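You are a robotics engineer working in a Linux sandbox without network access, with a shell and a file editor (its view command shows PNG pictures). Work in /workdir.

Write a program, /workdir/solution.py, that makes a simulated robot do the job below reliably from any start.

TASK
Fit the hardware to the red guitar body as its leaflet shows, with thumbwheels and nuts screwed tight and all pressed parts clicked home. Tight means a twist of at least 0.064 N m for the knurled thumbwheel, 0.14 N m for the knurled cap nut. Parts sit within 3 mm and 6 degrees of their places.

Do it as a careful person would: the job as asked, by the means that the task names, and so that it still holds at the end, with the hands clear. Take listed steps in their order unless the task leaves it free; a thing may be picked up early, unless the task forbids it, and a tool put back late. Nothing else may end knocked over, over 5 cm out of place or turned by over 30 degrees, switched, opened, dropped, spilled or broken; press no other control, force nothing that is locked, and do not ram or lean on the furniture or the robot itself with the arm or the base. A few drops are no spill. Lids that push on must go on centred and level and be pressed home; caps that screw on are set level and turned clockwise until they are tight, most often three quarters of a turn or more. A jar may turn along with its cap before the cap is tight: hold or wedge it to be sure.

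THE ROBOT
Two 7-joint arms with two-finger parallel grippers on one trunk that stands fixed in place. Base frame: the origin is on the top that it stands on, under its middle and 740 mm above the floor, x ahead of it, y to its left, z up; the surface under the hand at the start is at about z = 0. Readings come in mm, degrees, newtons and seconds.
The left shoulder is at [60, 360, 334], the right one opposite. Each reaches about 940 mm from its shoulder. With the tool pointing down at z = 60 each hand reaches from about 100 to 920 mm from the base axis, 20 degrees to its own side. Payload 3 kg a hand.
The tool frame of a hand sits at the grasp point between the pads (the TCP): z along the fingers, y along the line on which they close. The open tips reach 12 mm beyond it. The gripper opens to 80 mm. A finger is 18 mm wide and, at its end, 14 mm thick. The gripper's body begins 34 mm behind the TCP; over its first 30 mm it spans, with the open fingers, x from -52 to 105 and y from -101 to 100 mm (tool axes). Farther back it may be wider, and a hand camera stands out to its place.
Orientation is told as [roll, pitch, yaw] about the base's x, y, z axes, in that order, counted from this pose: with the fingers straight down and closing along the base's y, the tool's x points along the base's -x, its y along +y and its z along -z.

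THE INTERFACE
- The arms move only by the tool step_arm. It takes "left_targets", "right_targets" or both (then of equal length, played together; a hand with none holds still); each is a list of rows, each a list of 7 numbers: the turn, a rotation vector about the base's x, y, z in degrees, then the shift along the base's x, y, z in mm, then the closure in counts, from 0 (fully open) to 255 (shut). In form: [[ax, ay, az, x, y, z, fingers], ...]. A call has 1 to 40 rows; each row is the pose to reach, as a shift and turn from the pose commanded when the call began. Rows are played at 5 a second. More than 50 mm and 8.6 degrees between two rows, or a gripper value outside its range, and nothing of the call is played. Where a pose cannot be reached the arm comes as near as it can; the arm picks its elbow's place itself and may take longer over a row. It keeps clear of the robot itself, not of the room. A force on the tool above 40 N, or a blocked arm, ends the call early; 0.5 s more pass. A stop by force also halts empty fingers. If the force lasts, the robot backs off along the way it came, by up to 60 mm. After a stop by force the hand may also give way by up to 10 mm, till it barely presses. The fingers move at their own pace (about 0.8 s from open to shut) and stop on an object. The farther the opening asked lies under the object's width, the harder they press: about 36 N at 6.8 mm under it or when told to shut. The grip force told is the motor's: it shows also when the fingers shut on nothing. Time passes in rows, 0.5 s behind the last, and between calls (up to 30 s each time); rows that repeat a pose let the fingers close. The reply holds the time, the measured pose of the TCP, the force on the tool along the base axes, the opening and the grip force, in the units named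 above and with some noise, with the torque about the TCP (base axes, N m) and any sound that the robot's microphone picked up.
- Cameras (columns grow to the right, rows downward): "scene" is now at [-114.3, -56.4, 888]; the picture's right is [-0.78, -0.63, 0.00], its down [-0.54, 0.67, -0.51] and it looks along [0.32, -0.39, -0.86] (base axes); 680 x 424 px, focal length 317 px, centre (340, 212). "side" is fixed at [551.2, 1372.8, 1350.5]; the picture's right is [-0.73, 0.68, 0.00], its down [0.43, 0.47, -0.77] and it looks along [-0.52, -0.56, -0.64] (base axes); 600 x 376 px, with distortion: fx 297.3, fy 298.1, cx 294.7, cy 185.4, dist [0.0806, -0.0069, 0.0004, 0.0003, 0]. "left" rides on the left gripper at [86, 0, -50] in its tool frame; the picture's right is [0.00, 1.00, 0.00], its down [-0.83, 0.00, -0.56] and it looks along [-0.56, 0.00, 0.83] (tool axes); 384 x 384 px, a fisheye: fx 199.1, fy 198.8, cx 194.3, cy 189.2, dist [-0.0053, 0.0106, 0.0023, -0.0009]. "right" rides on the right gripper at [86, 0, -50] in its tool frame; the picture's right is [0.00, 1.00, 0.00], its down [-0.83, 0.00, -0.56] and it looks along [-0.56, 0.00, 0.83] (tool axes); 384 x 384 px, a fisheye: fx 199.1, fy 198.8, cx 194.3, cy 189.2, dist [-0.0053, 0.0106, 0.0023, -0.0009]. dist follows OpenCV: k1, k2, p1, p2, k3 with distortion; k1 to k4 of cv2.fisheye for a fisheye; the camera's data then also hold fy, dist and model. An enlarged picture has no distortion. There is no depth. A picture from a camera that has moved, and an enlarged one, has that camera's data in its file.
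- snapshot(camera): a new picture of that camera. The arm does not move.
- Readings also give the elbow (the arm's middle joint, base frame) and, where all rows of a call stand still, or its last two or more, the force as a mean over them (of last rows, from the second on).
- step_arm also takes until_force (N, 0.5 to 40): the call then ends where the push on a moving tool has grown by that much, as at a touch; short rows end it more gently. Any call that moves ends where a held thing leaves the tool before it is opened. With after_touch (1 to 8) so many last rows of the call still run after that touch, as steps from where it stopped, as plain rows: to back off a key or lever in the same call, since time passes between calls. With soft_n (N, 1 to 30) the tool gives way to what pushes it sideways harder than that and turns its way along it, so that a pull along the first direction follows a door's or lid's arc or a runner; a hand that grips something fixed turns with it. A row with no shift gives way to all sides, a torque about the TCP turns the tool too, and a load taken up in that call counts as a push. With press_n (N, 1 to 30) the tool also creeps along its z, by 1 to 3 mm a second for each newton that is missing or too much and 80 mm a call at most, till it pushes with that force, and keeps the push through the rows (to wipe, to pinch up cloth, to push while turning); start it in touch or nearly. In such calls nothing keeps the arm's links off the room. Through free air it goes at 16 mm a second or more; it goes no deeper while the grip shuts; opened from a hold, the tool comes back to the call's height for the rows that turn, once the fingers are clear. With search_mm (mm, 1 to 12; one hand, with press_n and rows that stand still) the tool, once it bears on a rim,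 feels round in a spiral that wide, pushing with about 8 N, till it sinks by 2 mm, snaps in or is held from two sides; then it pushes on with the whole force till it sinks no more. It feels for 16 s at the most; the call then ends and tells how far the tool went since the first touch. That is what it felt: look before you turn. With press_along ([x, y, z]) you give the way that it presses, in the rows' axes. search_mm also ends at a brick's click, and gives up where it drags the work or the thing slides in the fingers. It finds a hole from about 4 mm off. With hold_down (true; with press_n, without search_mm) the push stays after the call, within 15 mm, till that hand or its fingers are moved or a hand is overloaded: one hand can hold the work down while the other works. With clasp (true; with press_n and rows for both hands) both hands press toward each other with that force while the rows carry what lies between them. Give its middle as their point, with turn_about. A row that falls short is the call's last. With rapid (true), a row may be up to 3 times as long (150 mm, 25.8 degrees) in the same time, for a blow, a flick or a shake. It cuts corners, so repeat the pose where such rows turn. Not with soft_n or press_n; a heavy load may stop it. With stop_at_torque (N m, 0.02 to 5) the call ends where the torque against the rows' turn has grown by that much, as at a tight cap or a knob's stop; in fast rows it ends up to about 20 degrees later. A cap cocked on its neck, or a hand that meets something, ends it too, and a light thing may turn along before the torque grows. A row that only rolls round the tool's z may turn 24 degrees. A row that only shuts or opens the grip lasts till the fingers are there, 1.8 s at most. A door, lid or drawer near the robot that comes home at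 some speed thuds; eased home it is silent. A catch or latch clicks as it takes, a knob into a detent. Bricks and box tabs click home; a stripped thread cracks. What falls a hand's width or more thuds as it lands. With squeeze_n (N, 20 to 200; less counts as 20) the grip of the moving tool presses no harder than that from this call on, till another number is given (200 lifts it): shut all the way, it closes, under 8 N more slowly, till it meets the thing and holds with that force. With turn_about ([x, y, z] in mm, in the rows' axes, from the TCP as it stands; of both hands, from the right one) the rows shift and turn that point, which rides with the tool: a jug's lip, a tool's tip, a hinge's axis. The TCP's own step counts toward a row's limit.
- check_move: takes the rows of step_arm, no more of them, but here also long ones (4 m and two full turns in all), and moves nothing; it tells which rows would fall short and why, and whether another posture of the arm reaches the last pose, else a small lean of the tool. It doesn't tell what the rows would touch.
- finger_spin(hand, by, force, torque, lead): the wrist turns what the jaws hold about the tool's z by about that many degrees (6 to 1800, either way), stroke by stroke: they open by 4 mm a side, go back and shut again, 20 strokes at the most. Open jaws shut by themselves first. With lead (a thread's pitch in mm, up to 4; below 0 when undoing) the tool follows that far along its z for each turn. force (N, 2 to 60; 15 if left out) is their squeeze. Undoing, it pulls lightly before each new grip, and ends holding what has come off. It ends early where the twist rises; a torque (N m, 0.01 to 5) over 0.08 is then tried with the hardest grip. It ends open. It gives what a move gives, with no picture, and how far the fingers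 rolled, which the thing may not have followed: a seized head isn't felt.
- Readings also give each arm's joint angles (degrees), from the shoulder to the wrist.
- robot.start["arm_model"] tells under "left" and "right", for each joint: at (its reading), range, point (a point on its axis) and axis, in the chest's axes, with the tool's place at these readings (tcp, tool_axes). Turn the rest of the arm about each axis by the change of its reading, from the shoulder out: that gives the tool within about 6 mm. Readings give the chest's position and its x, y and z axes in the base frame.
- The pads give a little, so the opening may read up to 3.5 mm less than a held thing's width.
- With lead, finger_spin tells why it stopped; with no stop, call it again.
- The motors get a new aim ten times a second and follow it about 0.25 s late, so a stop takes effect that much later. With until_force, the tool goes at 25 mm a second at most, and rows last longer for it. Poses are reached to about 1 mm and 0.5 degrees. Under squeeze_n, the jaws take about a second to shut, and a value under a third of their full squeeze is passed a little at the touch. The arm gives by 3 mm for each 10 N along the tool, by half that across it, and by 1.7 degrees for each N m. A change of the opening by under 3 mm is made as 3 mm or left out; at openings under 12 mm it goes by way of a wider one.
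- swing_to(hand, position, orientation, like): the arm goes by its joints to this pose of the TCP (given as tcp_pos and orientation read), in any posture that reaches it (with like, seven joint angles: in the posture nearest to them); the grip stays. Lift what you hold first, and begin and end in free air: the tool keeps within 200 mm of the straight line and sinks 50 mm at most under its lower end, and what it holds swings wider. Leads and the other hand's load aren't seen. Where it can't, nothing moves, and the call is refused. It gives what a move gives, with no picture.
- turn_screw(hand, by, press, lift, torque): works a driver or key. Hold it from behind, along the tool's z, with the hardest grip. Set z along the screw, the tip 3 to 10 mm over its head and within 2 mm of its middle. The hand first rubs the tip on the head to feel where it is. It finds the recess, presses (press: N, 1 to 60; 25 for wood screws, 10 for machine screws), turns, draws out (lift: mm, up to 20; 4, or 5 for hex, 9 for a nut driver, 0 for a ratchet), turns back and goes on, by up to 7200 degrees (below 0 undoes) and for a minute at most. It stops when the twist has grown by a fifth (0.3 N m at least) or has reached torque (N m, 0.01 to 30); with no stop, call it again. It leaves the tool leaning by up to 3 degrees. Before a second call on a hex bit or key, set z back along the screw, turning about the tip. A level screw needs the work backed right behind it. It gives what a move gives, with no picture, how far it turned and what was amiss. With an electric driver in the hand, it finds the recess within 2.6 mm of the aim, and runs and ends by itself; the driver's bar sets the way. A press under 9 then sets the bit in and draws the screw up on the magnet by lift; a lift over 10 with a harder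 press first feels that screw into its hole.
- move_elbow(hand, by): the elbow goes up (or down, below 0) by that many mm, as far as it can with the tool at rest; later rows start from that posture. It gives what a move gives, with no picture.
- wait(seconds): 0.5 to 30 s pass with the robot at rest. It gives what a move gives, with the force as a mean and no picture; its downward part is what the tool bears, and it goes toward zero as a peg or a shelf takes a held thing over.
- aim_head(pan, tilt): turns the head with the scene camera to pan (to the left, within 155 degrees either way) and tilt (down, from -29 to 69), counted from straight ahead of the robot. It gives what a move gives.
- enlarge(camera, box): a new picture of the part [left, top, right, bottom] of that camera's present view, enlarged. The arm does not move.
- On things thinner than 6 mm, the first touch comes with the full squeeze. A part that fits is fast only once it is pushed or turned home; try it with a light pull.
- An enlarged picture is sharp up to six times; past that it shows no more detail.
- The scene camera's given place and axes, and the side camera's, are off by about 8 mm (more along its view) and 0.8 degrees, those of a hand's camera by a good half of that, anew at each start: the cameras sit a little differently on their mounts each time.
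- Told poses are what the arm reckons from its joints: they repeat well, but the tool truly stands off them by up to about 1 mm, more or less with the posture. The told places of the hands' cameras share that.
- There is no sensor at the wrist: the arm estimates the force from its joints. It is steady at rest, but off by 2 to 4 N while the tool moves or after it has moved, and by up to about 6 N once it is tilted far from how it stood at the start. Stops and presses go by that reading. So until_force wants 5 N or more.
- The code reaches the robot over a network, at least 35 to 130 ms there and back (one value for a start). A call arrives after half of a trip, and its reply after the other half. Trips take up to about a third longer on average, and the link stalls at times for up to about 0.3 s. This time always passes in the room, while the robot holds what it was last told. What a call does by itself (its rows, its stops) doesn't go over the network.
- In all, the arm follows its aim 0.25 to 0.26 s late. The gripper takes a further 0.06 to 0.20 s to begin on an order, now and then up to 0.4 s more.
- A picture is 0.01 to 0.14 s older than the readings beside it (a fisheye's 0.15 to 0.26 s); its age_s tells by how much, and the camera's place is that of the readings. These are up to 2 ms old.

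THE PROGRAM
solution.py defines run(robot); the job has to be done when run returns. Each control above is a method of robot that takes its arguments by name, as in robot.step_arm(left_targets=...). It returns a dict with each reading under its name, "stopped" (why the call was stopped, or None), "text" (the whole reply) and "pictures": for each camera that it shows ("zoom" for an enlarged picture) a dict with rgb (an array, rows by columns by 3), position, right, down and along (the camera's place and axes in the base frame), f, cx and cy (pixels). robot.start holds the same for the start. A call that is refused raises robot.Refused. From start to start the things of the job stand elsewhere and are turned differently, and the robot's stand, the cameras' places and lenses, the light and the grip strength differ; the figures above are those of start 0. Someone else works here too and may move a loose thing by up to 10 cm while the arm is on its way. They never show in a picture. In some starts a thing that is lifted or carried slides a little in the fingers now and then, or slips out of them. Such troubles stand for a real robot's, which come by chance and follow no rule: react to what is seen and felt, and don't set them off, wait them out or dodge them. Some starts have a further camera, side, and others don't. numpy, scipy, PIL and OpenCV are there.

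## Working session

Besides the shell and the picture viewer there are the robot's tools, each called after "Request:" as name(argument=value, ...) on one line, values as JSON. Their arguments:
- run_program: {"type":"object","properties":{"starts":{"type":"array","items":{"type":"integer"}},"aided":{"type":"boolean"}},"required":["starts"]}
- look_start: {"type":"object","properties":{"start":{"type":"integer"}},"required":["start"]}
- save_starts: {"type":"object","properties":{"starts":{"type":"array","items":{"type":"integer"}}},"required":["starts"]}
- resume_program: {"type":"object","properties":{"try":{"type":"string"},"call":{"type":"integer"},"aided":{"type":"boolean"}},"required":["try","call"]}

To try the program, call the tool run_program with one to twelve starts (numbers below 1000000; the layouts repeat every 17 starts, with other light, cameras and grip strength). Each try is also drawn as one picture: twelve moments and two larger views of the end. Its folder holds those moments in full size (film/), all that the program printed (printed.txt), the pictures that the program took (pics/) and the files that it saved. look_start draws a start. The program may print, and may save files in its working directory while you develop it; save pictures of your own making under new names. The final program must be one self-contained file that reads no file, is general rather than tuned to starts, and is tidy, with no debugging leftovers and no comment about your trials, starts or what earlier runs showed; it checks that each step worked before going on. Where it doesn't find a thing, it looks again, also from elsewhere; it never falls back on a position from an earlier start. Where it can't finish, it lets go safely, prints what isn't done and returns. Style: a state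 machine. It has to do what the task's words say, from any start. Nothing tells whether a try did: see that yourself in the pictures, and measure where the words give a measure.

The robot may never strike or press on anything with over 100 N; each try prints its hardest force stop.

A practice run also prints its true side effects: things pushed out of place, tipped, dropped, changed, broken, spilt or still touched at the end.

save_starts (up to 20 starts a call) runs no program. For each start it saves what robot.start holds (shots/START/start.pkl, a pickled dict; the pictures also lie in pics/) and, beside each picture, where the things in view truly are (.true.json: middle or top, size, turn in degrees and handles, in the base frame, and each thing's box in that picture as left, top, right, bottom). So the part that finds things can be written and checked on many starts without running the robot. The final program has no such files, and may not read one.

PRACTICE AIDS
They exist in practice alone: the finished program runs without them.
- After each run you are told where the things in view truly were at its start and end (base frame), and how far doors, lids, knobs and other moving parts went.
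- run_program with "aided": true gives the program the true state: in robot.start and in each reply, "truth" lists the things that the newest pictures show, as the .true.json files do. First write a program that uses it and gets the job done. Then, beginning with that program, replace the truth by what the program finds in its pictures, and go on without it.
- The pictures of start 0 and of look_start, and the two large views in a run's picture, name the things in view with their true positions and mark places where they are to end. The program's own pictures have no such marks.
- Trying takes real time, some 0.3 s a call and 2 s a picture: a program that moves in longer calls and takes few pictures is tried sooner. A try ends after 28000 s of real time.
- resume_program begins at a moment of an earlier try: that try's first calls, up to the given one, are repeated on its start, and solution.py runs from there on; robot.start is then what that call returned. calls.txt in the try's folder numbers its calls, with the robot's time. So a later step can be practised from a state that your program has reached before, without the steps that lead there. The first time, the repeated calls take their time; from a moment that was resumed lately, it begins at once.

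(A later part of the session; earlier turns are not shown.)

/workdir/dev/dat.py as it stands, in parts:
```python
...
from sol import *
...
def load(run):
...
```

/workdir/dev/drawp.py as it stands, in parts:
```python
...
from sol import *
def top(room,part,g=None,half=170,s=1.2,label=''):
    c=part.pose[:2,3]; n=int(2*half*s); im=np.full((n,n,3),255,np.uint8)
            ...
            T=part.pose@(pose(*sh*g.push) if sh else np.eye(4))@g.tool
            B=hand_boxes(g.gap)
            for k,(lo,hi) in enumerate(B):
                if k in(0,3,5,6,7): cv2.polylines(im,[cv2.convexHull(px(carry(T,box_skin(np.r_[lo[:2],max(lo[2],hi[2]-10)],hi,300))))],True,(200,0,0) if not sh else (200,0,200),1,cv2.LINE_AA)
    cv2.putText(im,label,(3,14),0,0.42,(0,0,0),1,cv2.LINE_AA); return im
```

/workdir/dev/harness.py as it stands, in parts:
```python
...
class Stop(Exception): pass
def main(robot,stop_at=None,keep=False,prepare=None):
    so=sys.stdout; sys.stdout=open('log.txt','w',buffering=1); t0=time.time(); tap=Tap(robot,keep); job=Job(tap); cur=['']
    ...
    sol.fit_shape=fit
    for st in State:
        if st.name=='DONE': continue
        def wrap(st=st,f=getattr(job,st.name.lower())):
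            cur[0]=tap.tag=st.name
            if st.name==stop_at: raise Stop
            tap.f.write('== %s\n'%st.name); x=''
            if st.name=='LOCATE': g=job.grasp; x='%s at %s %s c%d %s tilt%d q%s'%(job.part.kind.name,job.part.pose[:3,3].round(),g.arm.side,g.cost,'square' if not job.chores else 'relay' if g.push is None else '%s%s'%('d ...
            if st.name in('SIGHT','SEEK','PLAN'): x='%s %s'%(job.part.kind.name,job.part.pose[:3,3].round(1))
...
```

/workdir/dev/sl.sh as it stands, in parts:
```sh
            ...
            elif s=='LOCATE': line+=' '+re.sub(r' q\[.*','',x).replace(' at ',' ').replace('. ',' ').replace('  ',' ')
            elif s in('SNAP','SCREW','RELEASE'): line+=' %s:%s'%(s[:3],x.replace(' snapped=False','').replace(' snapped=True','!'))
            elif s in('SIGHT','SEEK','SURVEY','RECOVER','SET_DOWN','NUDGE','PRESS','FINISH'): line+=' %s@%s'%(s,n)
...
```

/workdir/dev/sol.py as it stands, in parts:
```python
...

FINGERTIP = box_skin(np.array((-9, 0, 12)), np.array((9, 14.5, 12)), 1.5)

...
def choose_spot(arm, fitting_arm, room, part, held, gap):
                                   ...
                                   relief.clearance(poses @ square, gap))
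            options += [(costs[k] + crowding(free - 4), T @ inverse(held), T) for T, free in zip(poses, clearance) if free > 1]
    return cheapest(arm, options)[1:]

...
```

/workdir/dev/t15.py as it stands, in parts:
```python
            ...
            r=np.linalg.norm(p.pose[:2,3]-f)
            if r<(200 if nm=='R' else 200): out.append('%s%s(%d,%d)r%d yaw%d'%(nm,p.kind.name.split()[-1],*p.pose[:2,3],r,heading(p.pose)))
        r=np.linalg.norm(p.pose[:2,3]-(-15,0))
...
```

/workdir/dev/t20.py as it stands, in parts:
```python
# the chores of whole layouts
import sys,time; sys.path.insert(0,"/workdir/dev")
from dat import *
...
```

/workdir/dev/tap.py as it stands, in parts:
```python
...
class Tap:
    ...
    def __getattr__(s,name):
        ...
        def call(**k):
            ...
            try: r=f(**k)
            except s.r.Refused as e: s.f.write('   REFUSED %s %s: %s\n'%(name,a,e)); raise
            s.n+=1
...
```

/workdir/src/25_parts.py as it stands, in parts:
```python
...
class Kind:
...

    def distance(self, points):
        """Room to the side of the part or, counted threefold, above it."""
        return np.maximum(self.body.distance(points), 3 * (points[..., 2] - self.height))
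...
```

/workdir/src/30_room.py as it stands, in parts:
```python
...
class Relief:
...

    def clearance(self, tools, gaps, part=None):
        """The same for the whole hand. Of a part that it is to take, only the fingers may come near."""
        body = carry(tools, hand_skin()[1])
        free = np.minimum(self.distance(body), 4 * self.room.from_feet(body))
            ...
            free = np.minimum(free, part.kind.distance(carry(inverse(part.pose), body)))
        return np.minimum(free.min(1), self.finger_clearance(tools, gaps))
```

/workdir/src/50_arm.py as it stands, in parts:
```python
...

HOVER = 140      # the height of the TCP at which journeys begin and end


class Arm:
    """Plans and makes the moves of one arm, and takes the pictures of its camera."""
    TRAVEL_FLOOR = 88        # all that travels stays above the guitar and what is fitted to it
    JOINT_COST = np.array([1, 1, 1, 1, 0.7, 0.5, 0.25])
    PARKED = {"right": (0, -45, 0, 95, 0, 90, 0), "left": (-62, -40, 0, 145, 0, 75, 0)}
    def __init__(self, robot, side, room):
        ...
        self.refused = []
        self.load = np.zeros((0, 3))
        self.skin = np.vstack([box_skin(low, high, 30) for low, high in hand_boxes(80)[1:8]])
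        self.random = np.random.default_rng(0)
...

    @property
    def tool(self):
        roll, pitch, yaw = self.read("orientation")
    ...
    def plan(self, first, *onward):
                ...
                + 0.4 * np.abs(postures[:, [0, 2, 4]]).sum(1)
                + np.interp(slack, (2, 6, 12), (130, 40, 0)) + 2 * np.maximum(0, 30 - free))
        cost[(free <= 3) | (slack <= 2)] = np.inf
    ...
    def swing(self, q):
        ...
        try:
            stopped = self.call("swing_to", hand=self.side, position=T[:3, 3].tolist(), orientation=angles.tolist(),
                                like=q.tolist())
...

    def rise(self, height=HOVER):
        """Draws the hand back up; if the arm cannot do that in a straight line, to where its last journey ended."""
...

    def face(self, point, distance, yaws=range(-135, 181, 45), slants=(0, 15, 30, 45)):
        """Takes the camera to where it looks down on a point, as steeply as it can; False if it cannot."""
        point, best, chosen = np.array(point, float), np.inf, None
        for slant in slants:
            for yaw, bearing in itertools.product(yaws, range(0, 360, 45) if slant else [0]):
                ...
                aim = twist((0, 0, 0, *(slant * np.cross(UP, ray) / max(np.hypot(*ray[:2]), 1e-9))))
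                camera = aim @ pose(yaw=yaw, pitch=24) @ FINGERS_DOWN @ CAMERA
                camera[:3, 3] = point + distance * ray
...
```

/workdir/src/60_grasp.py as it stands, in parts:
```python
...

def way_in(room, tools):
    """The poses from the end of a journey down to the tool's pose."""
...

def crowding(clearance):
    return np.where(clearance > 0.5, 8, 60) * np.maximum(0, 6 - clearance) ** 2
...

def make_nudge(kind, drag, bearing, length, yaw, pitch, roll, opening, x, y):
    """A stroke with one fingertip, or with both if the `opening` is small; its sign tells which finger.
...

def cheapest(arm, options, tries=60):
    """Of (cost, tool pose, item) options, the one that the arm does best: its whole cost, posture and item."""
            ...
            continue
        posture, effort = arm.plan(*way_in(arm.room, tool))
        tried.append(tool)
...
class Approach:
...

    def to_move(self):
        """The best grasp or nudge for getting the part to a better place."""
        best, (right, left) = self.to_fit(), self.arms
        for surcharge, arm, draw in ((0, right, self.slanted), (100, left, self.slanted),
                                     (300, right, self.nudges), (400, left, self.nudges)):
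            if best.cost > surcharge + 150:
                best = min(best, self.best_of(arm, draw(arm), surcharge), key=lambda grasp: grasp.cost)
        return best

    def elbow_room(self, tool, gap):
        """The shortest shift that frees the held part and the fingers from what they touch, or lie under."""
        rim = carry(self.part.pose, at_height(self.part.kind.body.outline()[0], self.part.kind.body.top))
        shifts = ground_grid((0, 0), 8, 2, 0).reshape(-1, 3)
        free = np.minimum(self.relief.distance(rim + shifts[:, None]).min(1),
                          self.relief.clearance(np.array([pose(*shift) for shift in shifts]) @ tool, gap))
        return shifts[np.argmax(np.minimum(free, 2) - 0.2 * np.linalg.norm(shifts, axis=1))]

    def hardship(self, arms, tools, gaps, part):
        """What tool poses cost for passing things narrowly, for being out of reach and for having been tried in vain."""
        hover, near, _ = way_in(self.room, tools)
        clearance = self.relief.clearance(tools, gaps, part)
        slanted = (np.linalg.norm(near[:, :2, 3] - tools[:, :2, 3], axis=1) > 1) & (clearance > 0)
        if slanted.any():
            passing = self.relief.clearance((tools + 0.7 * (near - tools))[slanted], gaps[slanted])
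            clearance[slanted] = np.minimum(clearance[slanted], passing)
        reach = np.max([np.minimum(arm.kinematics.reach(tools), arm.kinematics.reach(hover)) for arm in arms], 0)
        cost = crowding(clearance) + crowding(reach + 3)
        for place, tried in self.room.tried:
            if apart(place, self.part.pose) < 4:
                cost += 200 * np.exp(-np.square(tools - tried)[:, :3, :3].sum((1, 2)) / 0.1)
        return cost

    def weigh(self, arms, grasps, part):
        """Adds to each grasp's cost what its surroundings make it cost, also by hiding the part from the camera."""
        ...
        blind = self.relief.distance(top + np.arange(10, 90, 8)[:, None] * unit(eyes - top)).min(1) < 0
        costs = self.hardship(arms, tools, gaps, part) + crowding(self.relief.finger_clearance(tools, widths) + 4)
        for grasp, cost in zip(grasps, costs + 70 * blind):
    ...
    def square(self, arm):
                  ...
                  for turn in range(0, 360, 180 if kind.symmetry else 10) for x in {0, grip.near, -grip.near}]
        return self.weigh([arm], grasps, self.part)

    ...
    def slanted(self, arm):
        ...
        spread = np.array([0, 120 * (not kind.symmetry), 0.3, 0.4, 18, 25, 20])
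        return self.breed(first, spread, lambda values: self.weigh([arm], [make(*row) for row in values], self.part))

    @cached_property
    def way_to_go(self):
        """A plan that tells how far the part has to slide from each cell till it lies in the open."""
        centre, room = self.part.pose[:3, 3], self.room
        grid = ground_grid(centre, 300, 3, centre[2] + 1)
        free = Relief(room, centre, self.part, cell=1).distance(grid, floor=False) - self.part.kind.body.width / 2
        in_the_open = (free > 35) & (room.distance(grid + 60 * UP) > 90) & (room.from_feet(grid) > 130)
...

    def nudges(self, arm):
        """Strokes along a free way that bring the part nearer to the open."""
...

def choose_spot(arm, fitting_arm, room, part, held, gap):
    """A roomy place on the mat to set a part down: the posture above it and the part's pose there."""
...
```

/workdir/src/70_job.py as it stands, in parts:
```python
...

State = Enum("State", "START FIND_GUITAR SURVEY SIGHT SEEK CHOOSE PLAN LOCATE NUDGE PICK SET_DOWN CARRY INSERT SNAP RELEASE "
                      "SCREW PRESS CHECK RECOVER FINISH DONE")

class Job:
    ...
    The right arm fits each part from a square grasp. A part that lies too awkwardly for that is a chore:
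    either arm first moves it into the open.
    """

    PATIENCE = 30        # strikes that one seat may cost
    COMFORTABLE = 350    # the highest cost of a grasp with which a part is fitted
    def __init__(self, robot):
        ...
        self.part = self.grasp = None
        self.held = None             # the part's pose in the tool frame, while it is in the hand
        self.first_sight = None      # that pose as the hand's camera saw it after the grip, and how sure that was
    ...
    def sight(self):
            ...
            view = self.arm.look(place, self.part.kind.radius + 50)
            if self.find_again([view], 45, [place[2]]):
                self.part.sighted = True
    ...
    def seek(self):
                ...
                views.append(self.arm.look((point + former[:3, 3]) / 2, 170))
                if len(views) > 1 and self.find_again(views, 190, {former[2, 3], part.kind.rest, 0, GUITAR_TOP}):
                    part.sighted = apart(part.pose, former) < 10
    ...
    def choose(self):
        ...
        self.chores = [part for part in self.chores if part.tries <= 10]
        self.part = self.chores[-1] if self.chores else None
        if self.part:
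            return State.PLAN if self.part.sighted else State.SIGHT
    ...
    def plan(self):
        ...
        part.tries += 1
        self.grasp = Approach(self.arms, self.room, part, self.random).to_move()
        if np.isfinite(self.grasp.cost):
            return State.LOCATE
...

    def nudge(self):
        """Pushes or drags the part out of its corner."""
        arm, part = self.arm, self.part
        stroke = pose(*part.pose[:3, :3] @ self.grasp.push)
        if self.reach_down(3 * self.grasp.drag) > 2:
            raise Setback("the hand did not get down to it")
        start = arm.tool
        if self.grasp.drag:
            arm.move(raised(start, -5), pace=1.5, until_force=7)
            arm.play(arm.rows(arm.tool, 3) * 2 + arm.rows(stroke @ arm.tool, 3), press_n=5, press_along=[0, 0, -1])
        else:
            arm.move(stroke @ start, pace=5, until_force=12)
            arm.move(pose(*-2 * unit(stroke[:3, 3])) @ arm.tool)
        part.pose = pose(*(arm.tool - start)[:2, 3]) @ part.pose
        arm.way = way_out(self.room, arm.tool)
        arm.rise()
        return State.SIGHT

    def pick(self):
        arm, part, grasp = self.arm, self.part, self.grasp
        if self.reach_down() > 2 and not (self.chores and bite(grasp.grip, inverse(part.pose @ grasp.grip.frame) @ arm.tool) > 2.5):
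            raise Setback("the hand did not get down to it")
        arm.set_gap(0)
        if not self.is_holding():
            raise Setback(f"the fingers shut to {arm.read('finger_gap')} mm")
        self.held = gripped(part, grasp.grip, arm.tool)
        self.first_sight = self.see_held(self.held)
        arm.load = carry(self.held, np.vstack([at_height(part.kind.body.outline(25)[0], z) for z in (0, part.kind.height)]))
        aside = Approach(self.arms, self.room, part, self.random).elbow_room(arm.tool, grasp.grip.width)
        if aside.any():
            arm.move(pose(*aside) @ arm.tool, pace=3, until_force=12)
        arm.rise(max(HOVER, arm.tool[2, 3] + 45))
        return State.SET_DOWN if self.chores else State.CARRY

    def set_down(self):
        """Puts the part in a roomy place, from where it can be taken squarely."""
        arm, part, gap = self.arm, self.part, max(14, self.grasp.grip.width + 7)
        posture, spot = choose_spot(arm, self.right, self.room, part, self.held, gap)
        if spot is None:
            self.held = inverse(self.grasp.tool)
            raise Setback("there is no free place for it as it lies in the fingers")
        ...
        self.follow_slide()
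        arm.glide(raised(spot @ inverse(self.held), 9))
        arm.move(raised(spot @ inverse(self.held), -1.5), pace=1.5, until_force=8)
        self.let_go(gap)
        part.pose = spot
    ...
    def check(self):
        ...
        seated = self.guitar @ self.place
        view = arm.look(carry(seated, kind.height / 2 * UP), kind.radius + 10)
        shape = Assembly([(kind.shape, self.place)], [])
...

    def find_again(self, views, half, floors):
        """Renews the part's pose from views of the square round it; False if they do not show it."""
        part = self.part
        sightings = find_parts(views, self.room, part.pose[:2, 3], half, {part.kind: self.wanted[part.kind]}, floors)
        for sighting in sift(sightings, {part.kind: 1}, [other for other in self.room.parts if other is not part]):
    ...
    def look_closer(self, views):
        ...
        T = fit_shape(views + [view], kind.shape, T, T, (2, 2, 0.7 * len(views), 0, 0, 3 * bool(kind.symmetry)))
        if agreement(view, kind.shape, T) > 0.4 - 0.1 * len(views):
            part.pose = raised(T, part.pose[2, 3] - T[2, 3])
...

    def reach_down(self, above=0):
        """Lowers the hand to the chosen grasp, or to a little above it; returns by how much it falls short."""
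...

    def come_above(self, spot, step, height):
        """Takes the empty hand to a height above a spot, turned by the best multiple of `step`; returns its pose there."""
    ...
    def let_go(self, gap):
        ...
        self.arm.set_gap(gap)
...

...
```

```bash
cd /workdir; cp -r src src_v2; cat > /tmp/e.py <<'E'
import sys; sys.path.insert(0,'/workdir/dev')
from ed import *
# posture cost: the last pose's slack counts most
sub('50_arm.py','''                + np.interp(slack, (2, 6, 12), (130, 40, 0)) + 2 * np.maximum(0, 30 - free))''',
'''                + np.interp(self.kinematics.room_to_limits(q), (2, 6, 12), (130, 30, 0)) + 4 * np.maximum(0, 9 - slack)
                + 2 * np.maximum(0, 30 - free))''')
sub('50_arm.py','''HOVER = 140      # the height of the TCP at which journeys begin and end


''','')
sub('50_arm.py','''    JOINT_COST =''','''    HOVER = 140              # the height of the TCP at which journeys begin and end
    JOINT_COST =''')
sub('50_arm.py','''        self.load = np.zeros((0, 3))
''','''        self.hover = self.HOVER
        self.load = np.zeros((0, 3))
''')
between('50_arm.py','''    def rise(self''','''            stopped =''','''    def rise(self, by=np.inf):
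        """Draws the hand back up; if the arm cannot do that in a straight line, to where its last journey ended."""
        height = min(self.hover, self.tool[2, 3] + by)
        if self.tool[2, 3] < height - 1:
''')
sub('50_arm.py','''slants=(0, 15, 30, 45)):
        """Takes''','''pitch=24):
        """Takes''')
sub('50_arm.py','for slant in slants:','for slant in (0, 15, 30, 45):')
sub('50_arm.py','pose(yaw=yaw, pitch=24) @ FINGERS_DOWN @ CAMERA','pose(yaw=yaw, pitch=pitch) @ FINGERS_DOWN @ CAMERA')

sub('30_room.py','''    def clearance(self, tools, gaps, part=None):
        """The same for the whole hand. Of a part that it is to take, only the fingers may come near."""
''','''    def clearance(self, tools, gaps, part=None, load=()):
        """The same for the whole hand and its load. Of a part that it is to take, only the fingers may come near."""
''')
sub('30_room.py','''        return np.minimum(free.min(1), self.finger_clearance(tools, gaps))''','''        if len(load):
            free = np.c_[free, self.distance(carry(tools, load)) - 1]
        return np.minimum(free.min(1), self.finger_clearance(tools, gaps))''')

sub('25_parts.py','''    @property
    def radius(self):''','''    @cached_property
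    def rim(self):
        return self.body.outline(1)

    @property
    def radius(self):''')
sub('25_parts.py','''    def distance(self, points):
        """Room to the side of''','''    def skin(self, spacing, levels=2):
        """Points round the part's body, at several heights."""
        return np.vstack([at_height(self.body.outline(spacing)[0], z) for z in np.linspace(0, self.height, levels)])

    def distance(self, points):
        """Room to the side of''')

g='60_grasp.py'
between(g,'def way_in(','def crowding','''def way_in(arm, tools):
    """The poses from the end of a journey down to the tool's pose."""
    return [backed(arm.room, tools, np.maximum(arm.hover - tools[..., 2, 3], 45)), backed(arm.room, tools, 35), tools]


''')
sub(g,'arm.plan(*way_in(arm.room, tool))','arm.plan(*way_in(arm, tool))')
between(g,'def make_nudge(','def cheapest','''def fingertips(opening):
    """Points on the fingertip that the opening's sign tells, or on both if the opening is small, and the fingers' gap."""
    if abs(opening) < 45:
        return FINGERTIP * (1, 2, 1) - (0, 14.5, 0), 0
    gap = min(abs(opening), 80)
    return (FINGERTIP + (0, gap / 2, 0)) * (1, np.sign(opening), 1), gap


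def make_nudge(kind, tips, gap, drag, bearing, length, yaw, pitch, roll, x, y):
    """A stroke that moves a part with the points `tips` of the hand.

    A drag meets the part's crown at x, y; a push comes x across the part's middle, at the height y.
    """
    tool, stroke = pose(yaw=yaw, pitch=pitch, roll=roll) @ FINGERS_DOWN, pose(yaw=bearing)
    tips = carry(tool, tips)
    shift = -np.r_[tips[tips[:, 2] < tips[:, 2].min() + 8, :2].mean(0), tips[:, 2].min()]
    if drag:
        shift += (x * (kind.crown.length / 2 + 8), y * (kind.crown.width / 2 + 8), 0)
        outside = np.maximum(kind.crown.distance(tips + shift) + 2, 0)
        nearest = np.argmin(100 * outside + tips[:, 2] + 0.01 * tips @ stroke[:3, 0])
        contact = tips[nearest] + shift
        shift[2] += kind.crown.top - contact[2]
        tipping = kind.body.distance(contact + 0.5 * kind.crown.top * stroke[:3, 0])
        cost = 60 + 150 * (not kind.symmetry) + 150 * outside[nearest] + 40 * max(0, tipping + 1) + 10 * contact[2]
    else:
        rim, normals = (points @ stroke[:2, :2] for points in kind.rim)
        back = np.flatnonzero(normals[:, 0] < -0.05)
        back = back[np.argsort(rim[back, 1])]
        shift += 12 * x * stroke[:3, 1] + (1.2 + abs(y) * (kind.body.top - 3.7)) * UP
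        along, across, height = ((tips + shift) @ stroke[:3, :3]).T
        across = across + np.array([[-2.5], [0], [2.5]])
        ahead = (along - np.interp(across, rim[back, 1], rim[back, 0]) - 100 * np.maximum(height - kind.body.top + 2.2, 0)
                 - 10 * np.maximum(np.abs(across) - 0.95 * rim[back[-1], 1], 0))
        met = across[range(3), ahead.argmax(1)]
        glance = np.maximum(np.abs(np.interp(met, rim[back, 1], normals[back, 1])), np.abs(met) / kind.radius).mean()
        length = min(length, 6 + 7 / (glance + 0.02)) + 3
        shift -= (max(ahead[1].max(), along.min()) + 3) * stroke[:3, 0]
        cost = 400 * glance ** 2 + 4 * height[ahead[1].argmax()] + 150 * max(0, height.min() - kind.body.top + 3)
    tool[:3, 3] = shift
    return Grasp(None, tool, gap, cost + 0.06 * (pitch ** 2 + roll ** 2), push=length * stroke[:3, 0], drag=drag)


''')
between(g,'    def to_move(self):','    def elbow_room','''    def to_move(self):
        """The best grasp for getting the part to a better place."""
        best = self.to_fit()
        for surcharge, arm in zip((0, 100), self.arms):
            if best.cost > surcharge + 150:
                best = min(best, self.best_of(arm, self.slanted(arm), surcharge), key=lambda grasp: grasp.cost)
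        return best

    def to_nudge(self, best):
        """The best stroke of the fingertips, unless the grasp `best` is better."""
        for surcharge, arm in zip((300, 400), self.arms):
            if best.cost > surcharge + 150:
                nudges = [nudge for drag in {False, bool(self.part.kind.crown)} for nudge in self.nudges(arm, fingertips, drag)]
                best = min(best, self.best_of(arm, nudges, surcharge), key=lambda grasp: grasp.cost)
        return best

    def to_wield(self):
        """The best grasp at one end of a long part that lets the other end stick out beyond the fingers."""
        grip = self.part.kind.grips[0]
        grasps = [replace(make_grasp(grip, turn, grip.length / 2 - 5, 1, pitch=pitch), cost=5 * (52 - pitch))
                  for turn in (0, 180) for pitch in (52, 48, 44)]
        return self.best_of(self.arms[0], self.weigh(self.arms[0], grasps, self.part))

    def to_rake(self, rake, held):
        """The best stroke with the far end of a held part."""
        skin = carry(held, rake.kind.skin(1.5, 7))
        end = skin[skin[:, 2] > skin[:, 2].max() - 22] + 1.5 * held[:3, 0] * np.sign(held[2, 0])
        return self.best_of(self.arms[0], self.nudges(self.arms[0], lambda _: (end, rake.kind.body.width), False))

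''')
between(g,'    def hardship(','    def weigh','''    def hardship(self, arm, tools, gaps, part):
        """What tool poses cost for passing things narrowly, for being out of reach and for having been tried in vain."""
        hover, near, _ = way_in(arm, tools)
        clearance = self.relief.clearance(tools, gaps, part, arm.load)
        slanted = (np.linalg.norm(near[:, :2, 3] - tools[:, :2, 3], axis=1) > 1) & (clearance > 0)
        if slanted.any():
            passing = self.relief.clearance((tools + 0.7 * (near - tools))[slanted], gaps[slanted], load=arm.load)
            clearance[slanted] = np.minimum(clearance[slanted], passing)
        cost = crowding(clearance) + crowding(np.minimum(arm.kinematics.reach(tools), arm.kinematics.reach(hover)) + 3)
        for place, tried in self.room.tried:
            if apart(place, self.part.pose) < 4:
                cost += 200 * np.exp(-np.square(tools - tried)[:, :3, :3].sum((1, 2)) / 0.1)
        return cost

''')
sub(g,'def weigh(self, arms, grasps, part):','def weigh(self, arm, grasps, part):')
sub(g,'self.hardship(arms, tools, gaps, part) +','self.hardship(arm, tools, gaps, part) +')
sub(g,'return self.weigh([arm], grasps, self.part)','return self.weigh(arm, grasps, self.part)')
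sub(g,'self.weigh([arm], [make','self.weigh(arm, [make')
between(g,'    def nudges(self','def choose_spot','''    def nudges(self, arm, tips, drag):
        """Strokes along a free way that bring the part nearer to the open. `tips` gives what makes them, for an opening."""
        part, kind = self.part, self.part.kind
        rim = carry(part.pose, at_height(kind.body.outline(4)[0], 2))
        touching = min(self.relief.distance(rim).min(), 2)

        def make(values):
            values = np.clip(values, (-90, -np.inf, 6, -np.inf, -45, -30, -1.2, -1), (90, np.inf, 90, np.inf, 45, 30, 1.2, 1))
            nudges = [make_nudge(kind, *tips(row[0]), drag, *row[1:]) for row in values]
            tools, gaps = part.pose @ np.array([nudge.tool for nudge in nudges]), np.array([nudge.gap for nudge in nudges])
            strokes = np.array([nudge.push for nudge in nudges]) @ part.pose[:3, :3].T
            slides = strokes - 3 * unit(strokes) * (not drag)
            gains = self.way_to_go[100, 100] - pick(self.way_to_go, 100 + slides[:, 1::-1] / 3)[:, 0]
            free = self.relief.distance(rim + slides[:, None] * np.linspace(0.1, 1, 7)[:, None, None, None]).min((0, 2))
            costs = (np.array([nudge.cost for nudge in nudges]) + 3000 / np.maximum(gains, 2) + 10 * np.maximum(0, 2 - gains)
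                     + 100 * np.maximum(0, touching - 0.7 - free))
            worst = self.hardship(arm, tools, gaps, part)
            for share in (1, 0.5, 0.25, 0.75):
                hopeful = costs + worst < 2500
                if hopeful.any():
                    moved = tools[hopeful]
                    moved[:, :3, 3] += share * strokes[hopeful]
                    worst[hopeful] = np.maximum(worst[hopeful], self.hardship(arm, moved, gaps[hopeful], None))
            for nudge, cost in zip(nudges, costs + worst):
                nudge.cost = cost
            return nudges

        return self.breed(np.tile((0, 0, 25, 0, 0, 0, 0, 0), (3000, 1)), np.array([60, 120, 25, 120, 18, 9, 0.5, 0.5]), make, 500)


''')
E
python3 /tmp/e.py; grep -n "HOVER" src/*.py
```

```text
src/50_arm.py:9:    HOVER = 140              # the height of the TCP at which journeys begin and end
src/50_arm.py:30:        self.hover = self.HOVER
src/70_job.py:210:        arm.rise(max(HOVER, arm.tool[2, 3] + 45))
src/70_job.py:318:        arm.rise(min(HOVER, arm.tool[2, 3] + 35))
```

```bash
cd /workdir; cat > /tmp/e.py <<'E'
import sys; sys.path.insert(0,'/workdir/dev')
from ed import *
g='60_grasp.py'; j='70_job.py'
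sub(g,''' + 1.5 * held[:3, 0] * np.sign(held[2, 0])''','')
sub(j,'''"START FIND_GUITAR SURVEY SIGHT SEEK CHOOSE PLAN LOCATE NUDGE PICK SET_DOWN CARRY INSERT SNAP RELEASE "
                      "SCREW''','''"START FIND_GUITAR SURVEY SIGHT SEEK CHOOSE PLAN LOCATE NUDGE PICK RAKE SET_DOWN CARRY INSERT SNAP "
                      "RELEASE SCREW''')
sub(j,'''    either arm first moves it into the open.
''','''    either arm first moves it into the open. Where the fingers do not get round it, it is raked out with the
    end of a long part, or nudged out with the fingertips.
''')
sub(j,'PATIENCE = 30 ','PATIENCE = 40 ')
sub(j,'''        self.held = None             # the''','''        self.stuck = None            # the part that is to be raked out with this one
        self.held = None             # the''')
sub(j,'self.find_again([view], 45, [place[2]])','self.find_again(self.part, [view], 45, [place[2]])')
sub(j,'self.find_again(views, 190,','self.find_again(part, views, 190,')
sub(j,'''    def find_again(self, views, half, floors):
        """Renews the part's pose from views of the square round it; False if they do not show it."""
        part = self.part
''','''    def find_again(self, part, views, half, floors):
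        """Renews a part's pose from views of the square round it; False if they do not show it."""
''')
sub(j,'''        self.part = self.chores[-1] if self.chores else None
''','''        self.part, self.stuck = self.chores[-1] if self.chores else None, None
''')
between(j,'''        self.grasp = Approach(self.arms, self.room, part, self.random).to_move()''','''        if np.isfinite(self.grasp.cost):''','''        approach = Approach(self.arms, self.room, part, self.random)
        self.grasp = approach.to_move()
        rakes = [other for other in self.room.loose if other.kind in (TAILPIECE, BRIDGE) and other not in self.chores]
        if self.grasp.cost > 450 and rakes and part.tries % 3:
            self.grasp, self.part = min(((Approach(self.arms, self.room, rake, self.random).to_wield(), rake) for rake in rakes),
                                        key=lambda option: option[0].cost + 200 * (option[1].kind is BRIDGE))
            self.chores.append(self.part)
            if self.grasp.cost > self.COMFORTABLE:
                return State.CHOOSE
            self.stuck = part
            return State.LOCATE
        self.grasp = approach.to_nudge(self.grasp)
''')
between(j,'''    def nudge(self):''','''    def set_down(self):''','''    def nudge(self):
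        """Pushes or drags the part out of its corner with the fingertips."""
        self.stroke(self.part, self.grasp, 3 * self.grasp.drag)
        return State.SIGHT

    def pick(self):
        arm, part, grasp = self.arm, self.part, self.grasp
        short = self.reach_down(part.pose @ grasp.tool)
        if short > 2 and not (self.chores and bite(grasp.grip, inverse(part.pose @ grasp.grip.frame) @ arm.tool) > 2.5):
            raise Setback("the hand did not get down to it")
        arm.set_gap(0)
        if not self.is_holding():
            raise Setback(f"the fingers shut to {arm.read('finger_gap')} mm")
        self.held = gripped(part, grasp.grip, arm.tool)
        self.first_sight = self.see_held(self.held)
        aside = Approach(self.arms, self.room, part, self.random).elbow_room(arm.tool, grasp.grip.width)
        if aside.any():
            arm.move(pose(*aside) @ arm.tool, pace=3, until_force=12)
        arm.load = carry(self.held, part.kind.skin(8))
        arm.hover = max(Arm.HOVER, arm.tool[2, 3] + 45, 185 if self.stuck else 0)
        arm.rise()
        return State.RAKE if self.stuck else State.SET_DOWN if self.chores else State.CARRY

    def rake(self):
        """Pushes the stuck part toward the open with the far end of the held one, till the fingers can get at it."""
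        arm, part = self.arm, self.stuck
        for _ in range(9):
            place = part.pose[:3, 3]
            if not (arm.face(place, 250, pitch=0) and self.follow_slide()
                    and self.find_again(part, [arm.look(place, part.kind.radius + 50)], 45, [place[2]])):
                break
            approach = Approach(self.arms, self.room, part, self.random)
            if approach.is_within_grasp():
                break
            stroke = approach.to_rake(self.part, self.held)
            if not np.isfinite(stroke.cost):
                break
            self.room.tried.append((part.pose, part.pose @ stroke.tool))
            arm.travel(stroke.posture)
            self.stroke(part, stroke, 1.5)
        part.sighted = False
        return State.SET_DOWN

''')
between(j,'''        arm.glide(raised(spot @ inverse(self.held), 9))''','''        self.let_go(gap)''','''        tool = spot @ inverse(self.held)
        arm.glide(raised(tool, 35))
        if not arm.move(raised(tool, 6), pace=5, until_force=8):
            arm.move(raised(tool, -1.5), pace=1.5, until_force=8)
        if arm.tool[2, 3] > tool[2, 3] + 5:
            self.room.clutter.append(carry(spot, at_height(part.kind.rim[0], 30)))
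            raise Setback("something lies where it was to go")
''')
sub(j,'arm.rise(min(HOVER, arm.tool[2, 3] + 35))','arm.rise(35)')
between(j,'''    def reach_down(self''','''    def come_above''','''    def reach_down(self, tool):
        """Lowers the hand to a pose; returns by how much it falls short."""
        arm = self.arm
        arm.ease(backed(self.room, tool, 30), within=0.35)
        arm.move(tool, pace=10, until_force=10)
        arm.settle()
        return np.linalg.norm(arm.tool[:3, 3] - tool[:3, 3])

    def stroke(self, part, nudge, above):
        """Makes a nudge, beginning a little above its pose."""
        arm, way = self.arm, pose(*part.pose[:3, :3] @ nudge.push)
        arm.way = way_out(self.room, part.pose @ nudge.tool)
        if self.reach_down(raised(part.pose @ nudge.tool, above)) > 2:
            raise Setback("the hand did not get down to it")
        start = arm.tool
        if nudge.drag:
            arm.move(raised(start, -5), pace=1.5, until_force=7)
            arm.play(arm.rows(arm.tool, 3) * 2 + arm.rows(way @ arm.tool, 3), press_n=5, press_along=[0, 0, -1])
        else:
            arm.move(way @ start, pace=5, until_force=12)
            arm.move(pose(*-2 * unit(way[:3, 3])) @ arm.tool)
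        part.pose = pose(*(arm.tool - start)[:2, 3]) @ part.pose
        arm.way = way_out(self.room, arm.tool)
        arm.rise()

''')
sub(j,'self.held, self.arm.load = None, np.zeros((0, 3))','self.held, self.arm.load, self.arm.hover = None, np.zeros((0, 3)), Arm.HOVER')
sub(j,'''if agreement(view, kind.shape, T) > 0.4 - 0.1 * len(views):''','''if agreement(view, kind.shape, T) > max(0.4, LEAST_SCORE.get(kind, 0) - 0.12) - 0.1 * len(views):''')
sub(j,'''        arm.rise()
        looks_home =''','''        astray = best_pose([view], kind.shape, raised(seated, seat.catch / 2) @ surroundings(bool(kind.symmetry)))
        arm.rise()
        if apart(astray, seated) > 4 and agreement(view, kind.shape, astray) > sure + 0.15:
            print(f"The {kind.name} lies beside its place.")
            part.pose, self.fast, self.reworks = astray, False, 3
        looks_home =''')
sub(j,'view = arm.look(carry(seated, kind.height / 2 * UP), kind.radius + 10)','view = arm.look(carry(seated, kind.height / 2 * UP), kind.radius + 14)')
sub(g,'''    def elbow_room''','''    def is_within_grasp(self):
        """Whether the right hand, once it is empty, will get round the part with ease."""
        arm = copy.copy(self.arms[0])
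        arm.load, arm.hover = arm.load[:0], Arm.HOVER
        return self.best_of(arm, self.slanted(arm)).cost < 200

    def elbow_room''')
E
python3 /tmp/e.py; python3 dev/build.py; cat > dev/t21.py <<'E'
# raking of the hard parts, offline
import sys; sys.path.insert(0,"/workdir/dev")
from t20 import *
for n in map(int,sys.argv[1:]):
    job=load_job(n); room=job.room; R=job.right; k=0
    chores=[part for kind in job.wanted for part in room.loose if part.kind is kind and job.will_be_awkward(part)]
    rake=[p for p in room.parts if p.kind is TAILPIECE][0]
    for p in chores:
        R.load=np.zeros((0,3)); R.hover=140
        g=Approach(job.arms,room,p,job.random).to_move()
        if g.cost>450:
            t0=time.time(); w=Approach(job.arms,room,rake,job.random).to_wield(); out=[describe(p,g),'wield c%.0f'%w.cost]
            held=inverse(make_grasp(TAILPIECE.grips[0],0,36,1,pitch=52).tool); R.load=carry(held,TAILPIECE.skin(8)); R.hover=185
            for it in range(9):
                A=Approach(job.arms,room,p,job.random)
                if A.is_within_grasp(): out.append('FREE (%d,%d)'%tuple(p.pose[:2,3])); break
                s=A.to_rake(rake,held)
                if not np.isfinite(s.cost): out.append('NONE (%d,%d)'%tuple(p.pose[:2,3])); break
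                T=p.pose@s.tool; out.append('%d c%d t%d/%d cl%.1f'%(np.linalg.norm(s.push),s.cost,180-lean(s.tool),np.degrees(np.arcsin(abs((T@held)[2,0]))),A.relief.clearance(T[None],s.gap,p,R.load)[0]))
                im=top(room,p,s,label='%d %s'%(n,out[-1]),load=R.load); cv2.imwrite('pics/rake_%02d_%d.png'%(n,k),im); k+=1
                p.pose=p.pose@pose(*s.push*(1-3/np.linalg.norm(s.push)))
            print(n,'%.0fs'%(time.time()-t0),'; '.join(out),flush=True)
        if p is not rake: room.parts.remove(p)
E
python3 - <<'E'
import sys; sys.path.insert(0,'/workdir/dev')
from ed import *
sub('/workdir/dev/drawp.py',"label=''):","label='',load=()):")
sub('/workdir/dev/drawp.py',"            B=hand_boxes(g.gap)\n","            B=hand_boxes(g.gap)\n            if len(load): cv2.polylines(im,[cv2.convexHull(px(carry(T,load)))],True,(0,100,200),1,cv2.LINE_AA)\n")
E
rm -f pics/rake_*; time dev/par2.sh dev/t21.py 2 3 5 6 4 7 10 11 13 14 15
```

```text
2 83s NONE bridge (116,-473); wield cinf; 32 c373 t45/6 cl9.3; 45 c292 t43/8 cl7.5; 46 c274 t35/16 cl6.7; 31 c361 t38/13 cl12.1; 20 c564 t24/31 cl15.7; 31 c331 t26/27 cl5.6; 28 c262 t19/37 cl5.1; FREE (301,-478)
2 11s NONE knob (506,-305); wield cinf; 44 c174 t9/43 cl9.1; FREE (472,-329)
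3 11s NONE thumbwheel (500,-566); wield cinf; 78 c127 t6/46 cl8.5; FREE (448,-621)
3 45s battery(182,-397) l c958 t10; wield cinf; 59 c407 t44/65 cl14.2; 62 c324 t26/26 cl13.9; 67 c209 t31/23 cl20.5; FREE (204,-576)
4 46s NONE knob (454,-406); wield c84; 9 c942 t35/86 cl5.1; 45 c457 t43/79 cl4.9; 37 c235 t19/52 cl6.2; 61 c219 t24/75 cl7.8; 65 c197 t22/74 cl6.1; 44 c171 t7/44 cl17.3; FREE (492,-176)
5 34s NONE nut (519,-260); wield c141; 36 c250 t22/73 cl5.6; 73 c243 t29/76 cl6.6; 66 c213 t19/56 cl7.2; 63 c169 t21/46 cl8.0; FREE (526,-34)
6 50s NONE nut (502,-262); wield cinf; 16 c702 t26/76 cl4.9; 37 c232 t18/62 cl8.8; 38 c201 t19/52 cl6.9; 54 c173 t19/48 cl6.0; 53 c249 t25/74 cl5.7; 58 c160 t7/47 cl5.7; FREE (468,-56)
6 9s NONE nut (405,-102); wield cinf; 31 c316 t15/66 cl3.3; FREE (391,-77)
7 56s NONE bridge (197,-421); wield cinf; 47 c333 t39/62 cl22.9; 30 c335 t36/16 cl15.3; 31 c405 t26/25 cl4.6; 36 c302 t27/24 cl7.3; FREE (190,-541)
10 45s NONE bridge (188,-395); wield cinf; 46 c425 t50/70 cl6.2; 36 c360 t25/26 cl7.4; 34 c335 t25/26 cl14.0; FREE (231,-495)
10 10s knob(516,-462) r c519 t9; wield cinf; 47 c169 t7/44 cl10.8; FREE (521,-507)
11 32s knob(512,-49) l c579 t10; wield cinf; 30 c231 t19/60 cl8.7; 60 c202 t3/54 cl4.8; 59 c235 t25/69 cl6.3; 43 c202 t16/35 cl6.7; FREE (522,130)
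13 44s NONE thumbwheel (210,-453); wield c62; 57 c256 t30/47 cl7.6; 31 c312 t25/29 cl8.6; 43 c236 t19/33 cl12.2; FREE (180,-561)
13 9s nut(433,-289) r c766 t9; wield c62; 36 c203 t12/40 cl5.0; FREE (437,-255)
14 8s NONE thumbwheel (678,-628); wield cinf; 57 c200 t18/33 cl9.4; FREE (649,-673)
14 30s NONE knob (522,-381); wield cinf; 42 c342 t33/81 cl5.5; 57 c205 t19/55 cl8.7; 65 c202 t23/72 cl7.5; 65 c177 t23/28 cl8.0; FREE (518,-163)
15 10s NONE knob (500,-562); wield c92; 66 c154 t7/44 cl7.5; FREE (455,-607)
real	6m36.394s
user	11m48.615s
sys	0m13.541s
```

```bash
cd /workdir; cat > /tmp/a.py <<'E'
import sys; sys.path.insert(0,"/workdir/dev")
from t20 import *
for n in range(17):
    job=load_job(n); room=job.room; R=job.right; out=[]
    for rake in [p for p in room.parts if p.kind in(TAILPIECE,BRIDGE)]:
        A=Approach(job.arms,room,rake,job.random); grip=rake.kind.grips[0]
        gs=A.weigh(R,[replace(make_grasp(grip, turn, grip.length / 2 - 5, 1, pitch=pitch),cost=0) for turn in (0, 180) for pitch in (52, 44)],rake)
        out.append('%s(%d,%d) '%(rake.kind.name[:4],*rake.pose[:2,3])+' '.join('%.0f/%.0f'%(g.cost,R.plan(*way_in(R,rake.pose@g.tool))[1]) for g in gs))
    print(n,' | '.join(out))
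E
python3 /tmp/a.py
```

```text
0 tail(150,-673) 57394/111 33534/148 8/71 8/67 | brid(193,-526) 8591589/inf 9941123/inf 409372/37 323007/32
1 tail(158,-586) 8917009/inf 6584538/inf 76386/43 73001/42 | brid(184,-698) 98643/inf 126524/inf 27994/inf 10303/82
2 tail(304,-389) 172665/65 170278/25 7039362/inf 5411436/inf | brid(116,-473) 10134880/inf 10420113/inf 499714/inf 354155/inf
3 tail(155,-602) 600511/inf 543155/inf 8/inf 8/inf | brid(265,-705) 8/45 37/44 8/86 8/80
4 tail(216,-758) 8/76 17/73 8/87 8/81 | brid(367,-691) 252367/104 238694/135 57070/inf 14598/inf
5 tail(185,-601) 184/67 56/45 8/184 8/inf | brid(213,-432) 2709691/inf 2849722/inf 97/inf 118/73
6 tail(669,-637) 208596/inf 196987/inf 869708/inf 669903/inf | brid(236,-522) 175304/52 163083/118 6841/inf 4234/inf
7 tail(126,-619) 5844295/inf 3953388/inf 2214/inf 8/inf | brid(197,-421) 1159569/inf 1514882/inf 733776/inf 1032392/inf
8 tail(194,-226) 377411/inf 471203/inf 221583/35 193445/54 | brid(360,-529) 392524/179 296204/139 20081/inf 233/inf
9 tail(284,-689) 34560/43 13500/41 3803/84 37/82 | brid(277,-631) 4010/118 1855/109 121500/38 121450/37
10 tail(209,-244) 487903/inf 584480/inf 414605/35 292375/47 | brid(188,-395) 10784703/inf 11023798/inf 185610/89 165409/50
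11 tail(99,-186) 264602/inf 205559/inf 3402975/inf 3554256/inf | brid(186,-92) 261827/39 242846/50 32190/inf 29087/inf
12 tail(565,-403) 188174/inf 99864/inf 3110/165 8/142 | brid(145,-236) 81773/30 62986/28 10941994/inf 10936416/inf
13 tail(196,-780) 8/77 8/74 12/50 8/48 | brid(141,-544) 1488966/inf 1571382/inf 8/67 8/62
14 tail(116,-577) 1331448/inf 1185105/inf 8/inf 8/inf | brid(157,-463) 5833588/inf 6164638/inf 12630/60 4442/100
15 tail(59,-584) 8/84 71/inf 8/85 8/91 | brid(553,-658) 214130/inf 66666/inf 137863/inf 64173/inf
16 tail(154,-777) 8/109 8/102 15030/inf 3110/inf | brid(125,-588) 38432/59 32471/79 8/79 8/85
```

```bash
cd /workdir; cat > /tmp/e.py <<'E'
import sys; sys.path.insert(0,'/workdir/dev')
from ed import *
g='60_grasp.py'; j='70_job.py'
between(g,'''        grip = self.part.kind.grips[0]
        grasps = [replace(make_grasp(grip, turn, grip.length / 2 - 5''','''    def to_rake''','''        return self.best_of(self.arms[0], self.weigh(self.arms[0], end_grasps(self.part.kind), self.part))

''')
sub(g,'''FINGERTIP = ''','''def end_grasps(kind):
    """The grasps at one end of a long part that let the other end stick out beyond the fingers."""
    grip = kind.grips[0]
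    return [replace(make_grasp(grip, turn, grip.length / 2 - 5, 1, pitch=pitch), cost=5 * (52 - pitch))
            for pitch in (52, 48, 44, 38) for turn in (0, 180)]


RAKES = (TAILPIECE, BRIDGE)
FINGERTIP = ''')
sub(g,'''"""The best grasp at one end of a long part that lets the other end stick out beyond the fingers."""''','''"""The best grasp for using the part as a rake."""''')
sub(g,'self.slanted(arm)).cost < 200','self.slanted(arm)).cost < 280')
sub(g,'''            options += [(costs[k] + crowding(free - 4), T @ inverse(held), T) for T, free in zip(poses, clearance) if free > 1]
''','''            cost = costs[k] + crowding(clearance - 4)
            if kind is TAILPIECE:
                wielding = np.array([poses @ grasp.tool for grasp in end_grasps(kind)[:2]])
                cost += np.min([crowding(np.minimum(relief.clearance(tools, gap), fitting_arm.kinematics.reach(tools)) - 4)
                                for tools in wielding], 0).clip(0, 200)
            options += [option for option, free in zip(zip(cost, poses @ inverse(held), poses), clearance) if free > 1]
''')
sub(j,'other.kind in (TAILPIECE, BRIDGE)','other.kind in RAKES')
h='/workdir/dev/harness.py'
sub(h,"def main(robot,stop_at=None,keep=False,prepare=None):","def main(robot,stop_at=None,keep=False,prepare=None,seats=99,limit=9000):")
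sub(h,"            if st.name==stop_at: raise Stop\n","            if st.name==stop_at or st.name=='CHOOSE' and (sum(s.done for s in job.seats)>=seats or tap.last['clock']>limit): raise Stop\n")
sub(h,"'square' if not job.chores else","'wield' if job.stuck else 'square' if not job.chores else")
sub(h,"    for st in State:\n","""    stroke0=job.stroke
    def stroke(part,g,above):
        if job.stuck: print('  [%d %.0fs cpu%.0f] STROKE %s%s c%d tilt%d'%(tap.n,tap.last['clock'],time.process_time(),part.pose[:2,3].round(),(part.pose[:3,:3]@g.push)[:2].round(),g.cost,180-lean(g.tool)))
        stroke0(part,g,above)
    job.stroke=stroke
    for st in State:
""")
sub('/workdir/dev/sl.sh',"            elif s in('SNAP'","            elif s=='STROKE': line+=' @%s'%n+x.replace('. ',' ').replace('.]',']').replace('  ',' ').replace('[ ','[')\n            elif s in('SNAP'")
sub('/workdir/dev/tap.py',"except s.r.Refused as e: s.f.write(","except s.r.Refused as e: s.n+=1; s.f.write(")
E
python3 /tmp/e.py; python3 dev/build.py; python3 -m pyflakes dev/sol.py 2>&1 | head; grep -c REFUSED runs/033_start44/tap.txt; sed -n 560,575p runs/033_start44/calls.txt | cut -c1-120; tail -2 runs/033_start44/calls.txt | cut -c1-100;  tail -2 runs/033_start44/tap.txt | cut -c1-100
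```

```text
python3.13: No module named pyflakes
6
560 843.9 s wait
561 844.7 s step_arm
562 846.5 s step_arm
563 847.6 s wait
564 849.3 s step_arm
565 854.3 s step_arm
566 856.5 s step_arm
567 857.3 s step_arm
568 861.0 s swing_to
569 864.5 s swing_to
570 865.6 s wait
571 865.7 s enlarge
572 866.6 s step_arm
573 868.8 s swing_to
574 869.9 s wait
575 870.0 s enlarge
1705 2338.1 s swing_to
1706 2339.2 s wait
1705 2338s swing_to like=[0.0, -45.0, 0.0, 95.0, 0.0, 90.0, 0.0] -> [337.1, -359.8, 823.7] F[0.1, -0
1706 2339s wait seconds=0.5 -> [337.1, -359.9, 823.7] F[0.0, -0.3, 0.1] gap28.4 q[0, -45, 0, 95, 0, 
```

```bash
cd /workdir; sed -i 's/as e: s.n+=1; s.f.write/as e: s.f.write/' dev/tap.py; cat > dev/lint.py <<'E'
import symtable,builtins,sys,re
src=open('/workdir/dev/sol.py').read(); top=symtable.symtable(src,'sol','exec'); G={s.get_name() for s in top.get_symbols() if s.is_assigned() or s.is_imported() or s.is_namespace()}
def walk(t):
    for s in t.get_symbols():
        n=s.get_name()
        if s.is_global() and n not in G and not hasattr(builtins,n): print('undefined',t.get_name(),n)
        if t.get_type()=='function' and s.is_local() and not s.is_referenced() and n not in('_','self') and not n.startswith('.') and not any(n in c.get_frees() for c in t.get_children() if c.get_type()=='function'): print('unused local',t.get_name(),n)
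    for c in t.get_children(): walk(c)
walk(top)
for n in G|set(re.findall(r'def (\w+)',src)):
    if len(re.findall(r'\b%s\b'%n,src,re.I))<2: print('unused',n)
for n in set(re.findall(r'(?:self|arm)\.(\w+)',src)):
    if not re.search(r'def %s\b|\.%s\b[^=\n(]*=|^\s+%s\b.*[=:]|, %s ='%(n,n,n,n),src,re.M): print('attr?',n)
for i,l in enumerate(src.split('\n')):
    if len(l)>130: print('long',i+1,len(l))
E
python3 dev/lint.py; cat > solution.py <<'E'
import sys; sys.path.insert(0,'/workdir/dev')
from harness import *
def run(robot): main(robot,seats=3,limit=1700)
E
```

```text
unused local postures z6
unused local box_skin spacing
unused local hides rays
unused local edges spot
unused local skin spacing
unused local holes spacing
unused local holes diameter
unused local holes z
unused local holes y
unused local solids without
unused local ground_grid cell
unused local spot_guitar local
unused local fit_guitar tangents
unused local misses rim
unused local misses T
unused local likely_poses grid
unused local end_grasps grip
unused local square lowest
unused local calibrate filled
unused local viewpoints columns
unused partial
unused __post_init__
long 2165 132
```

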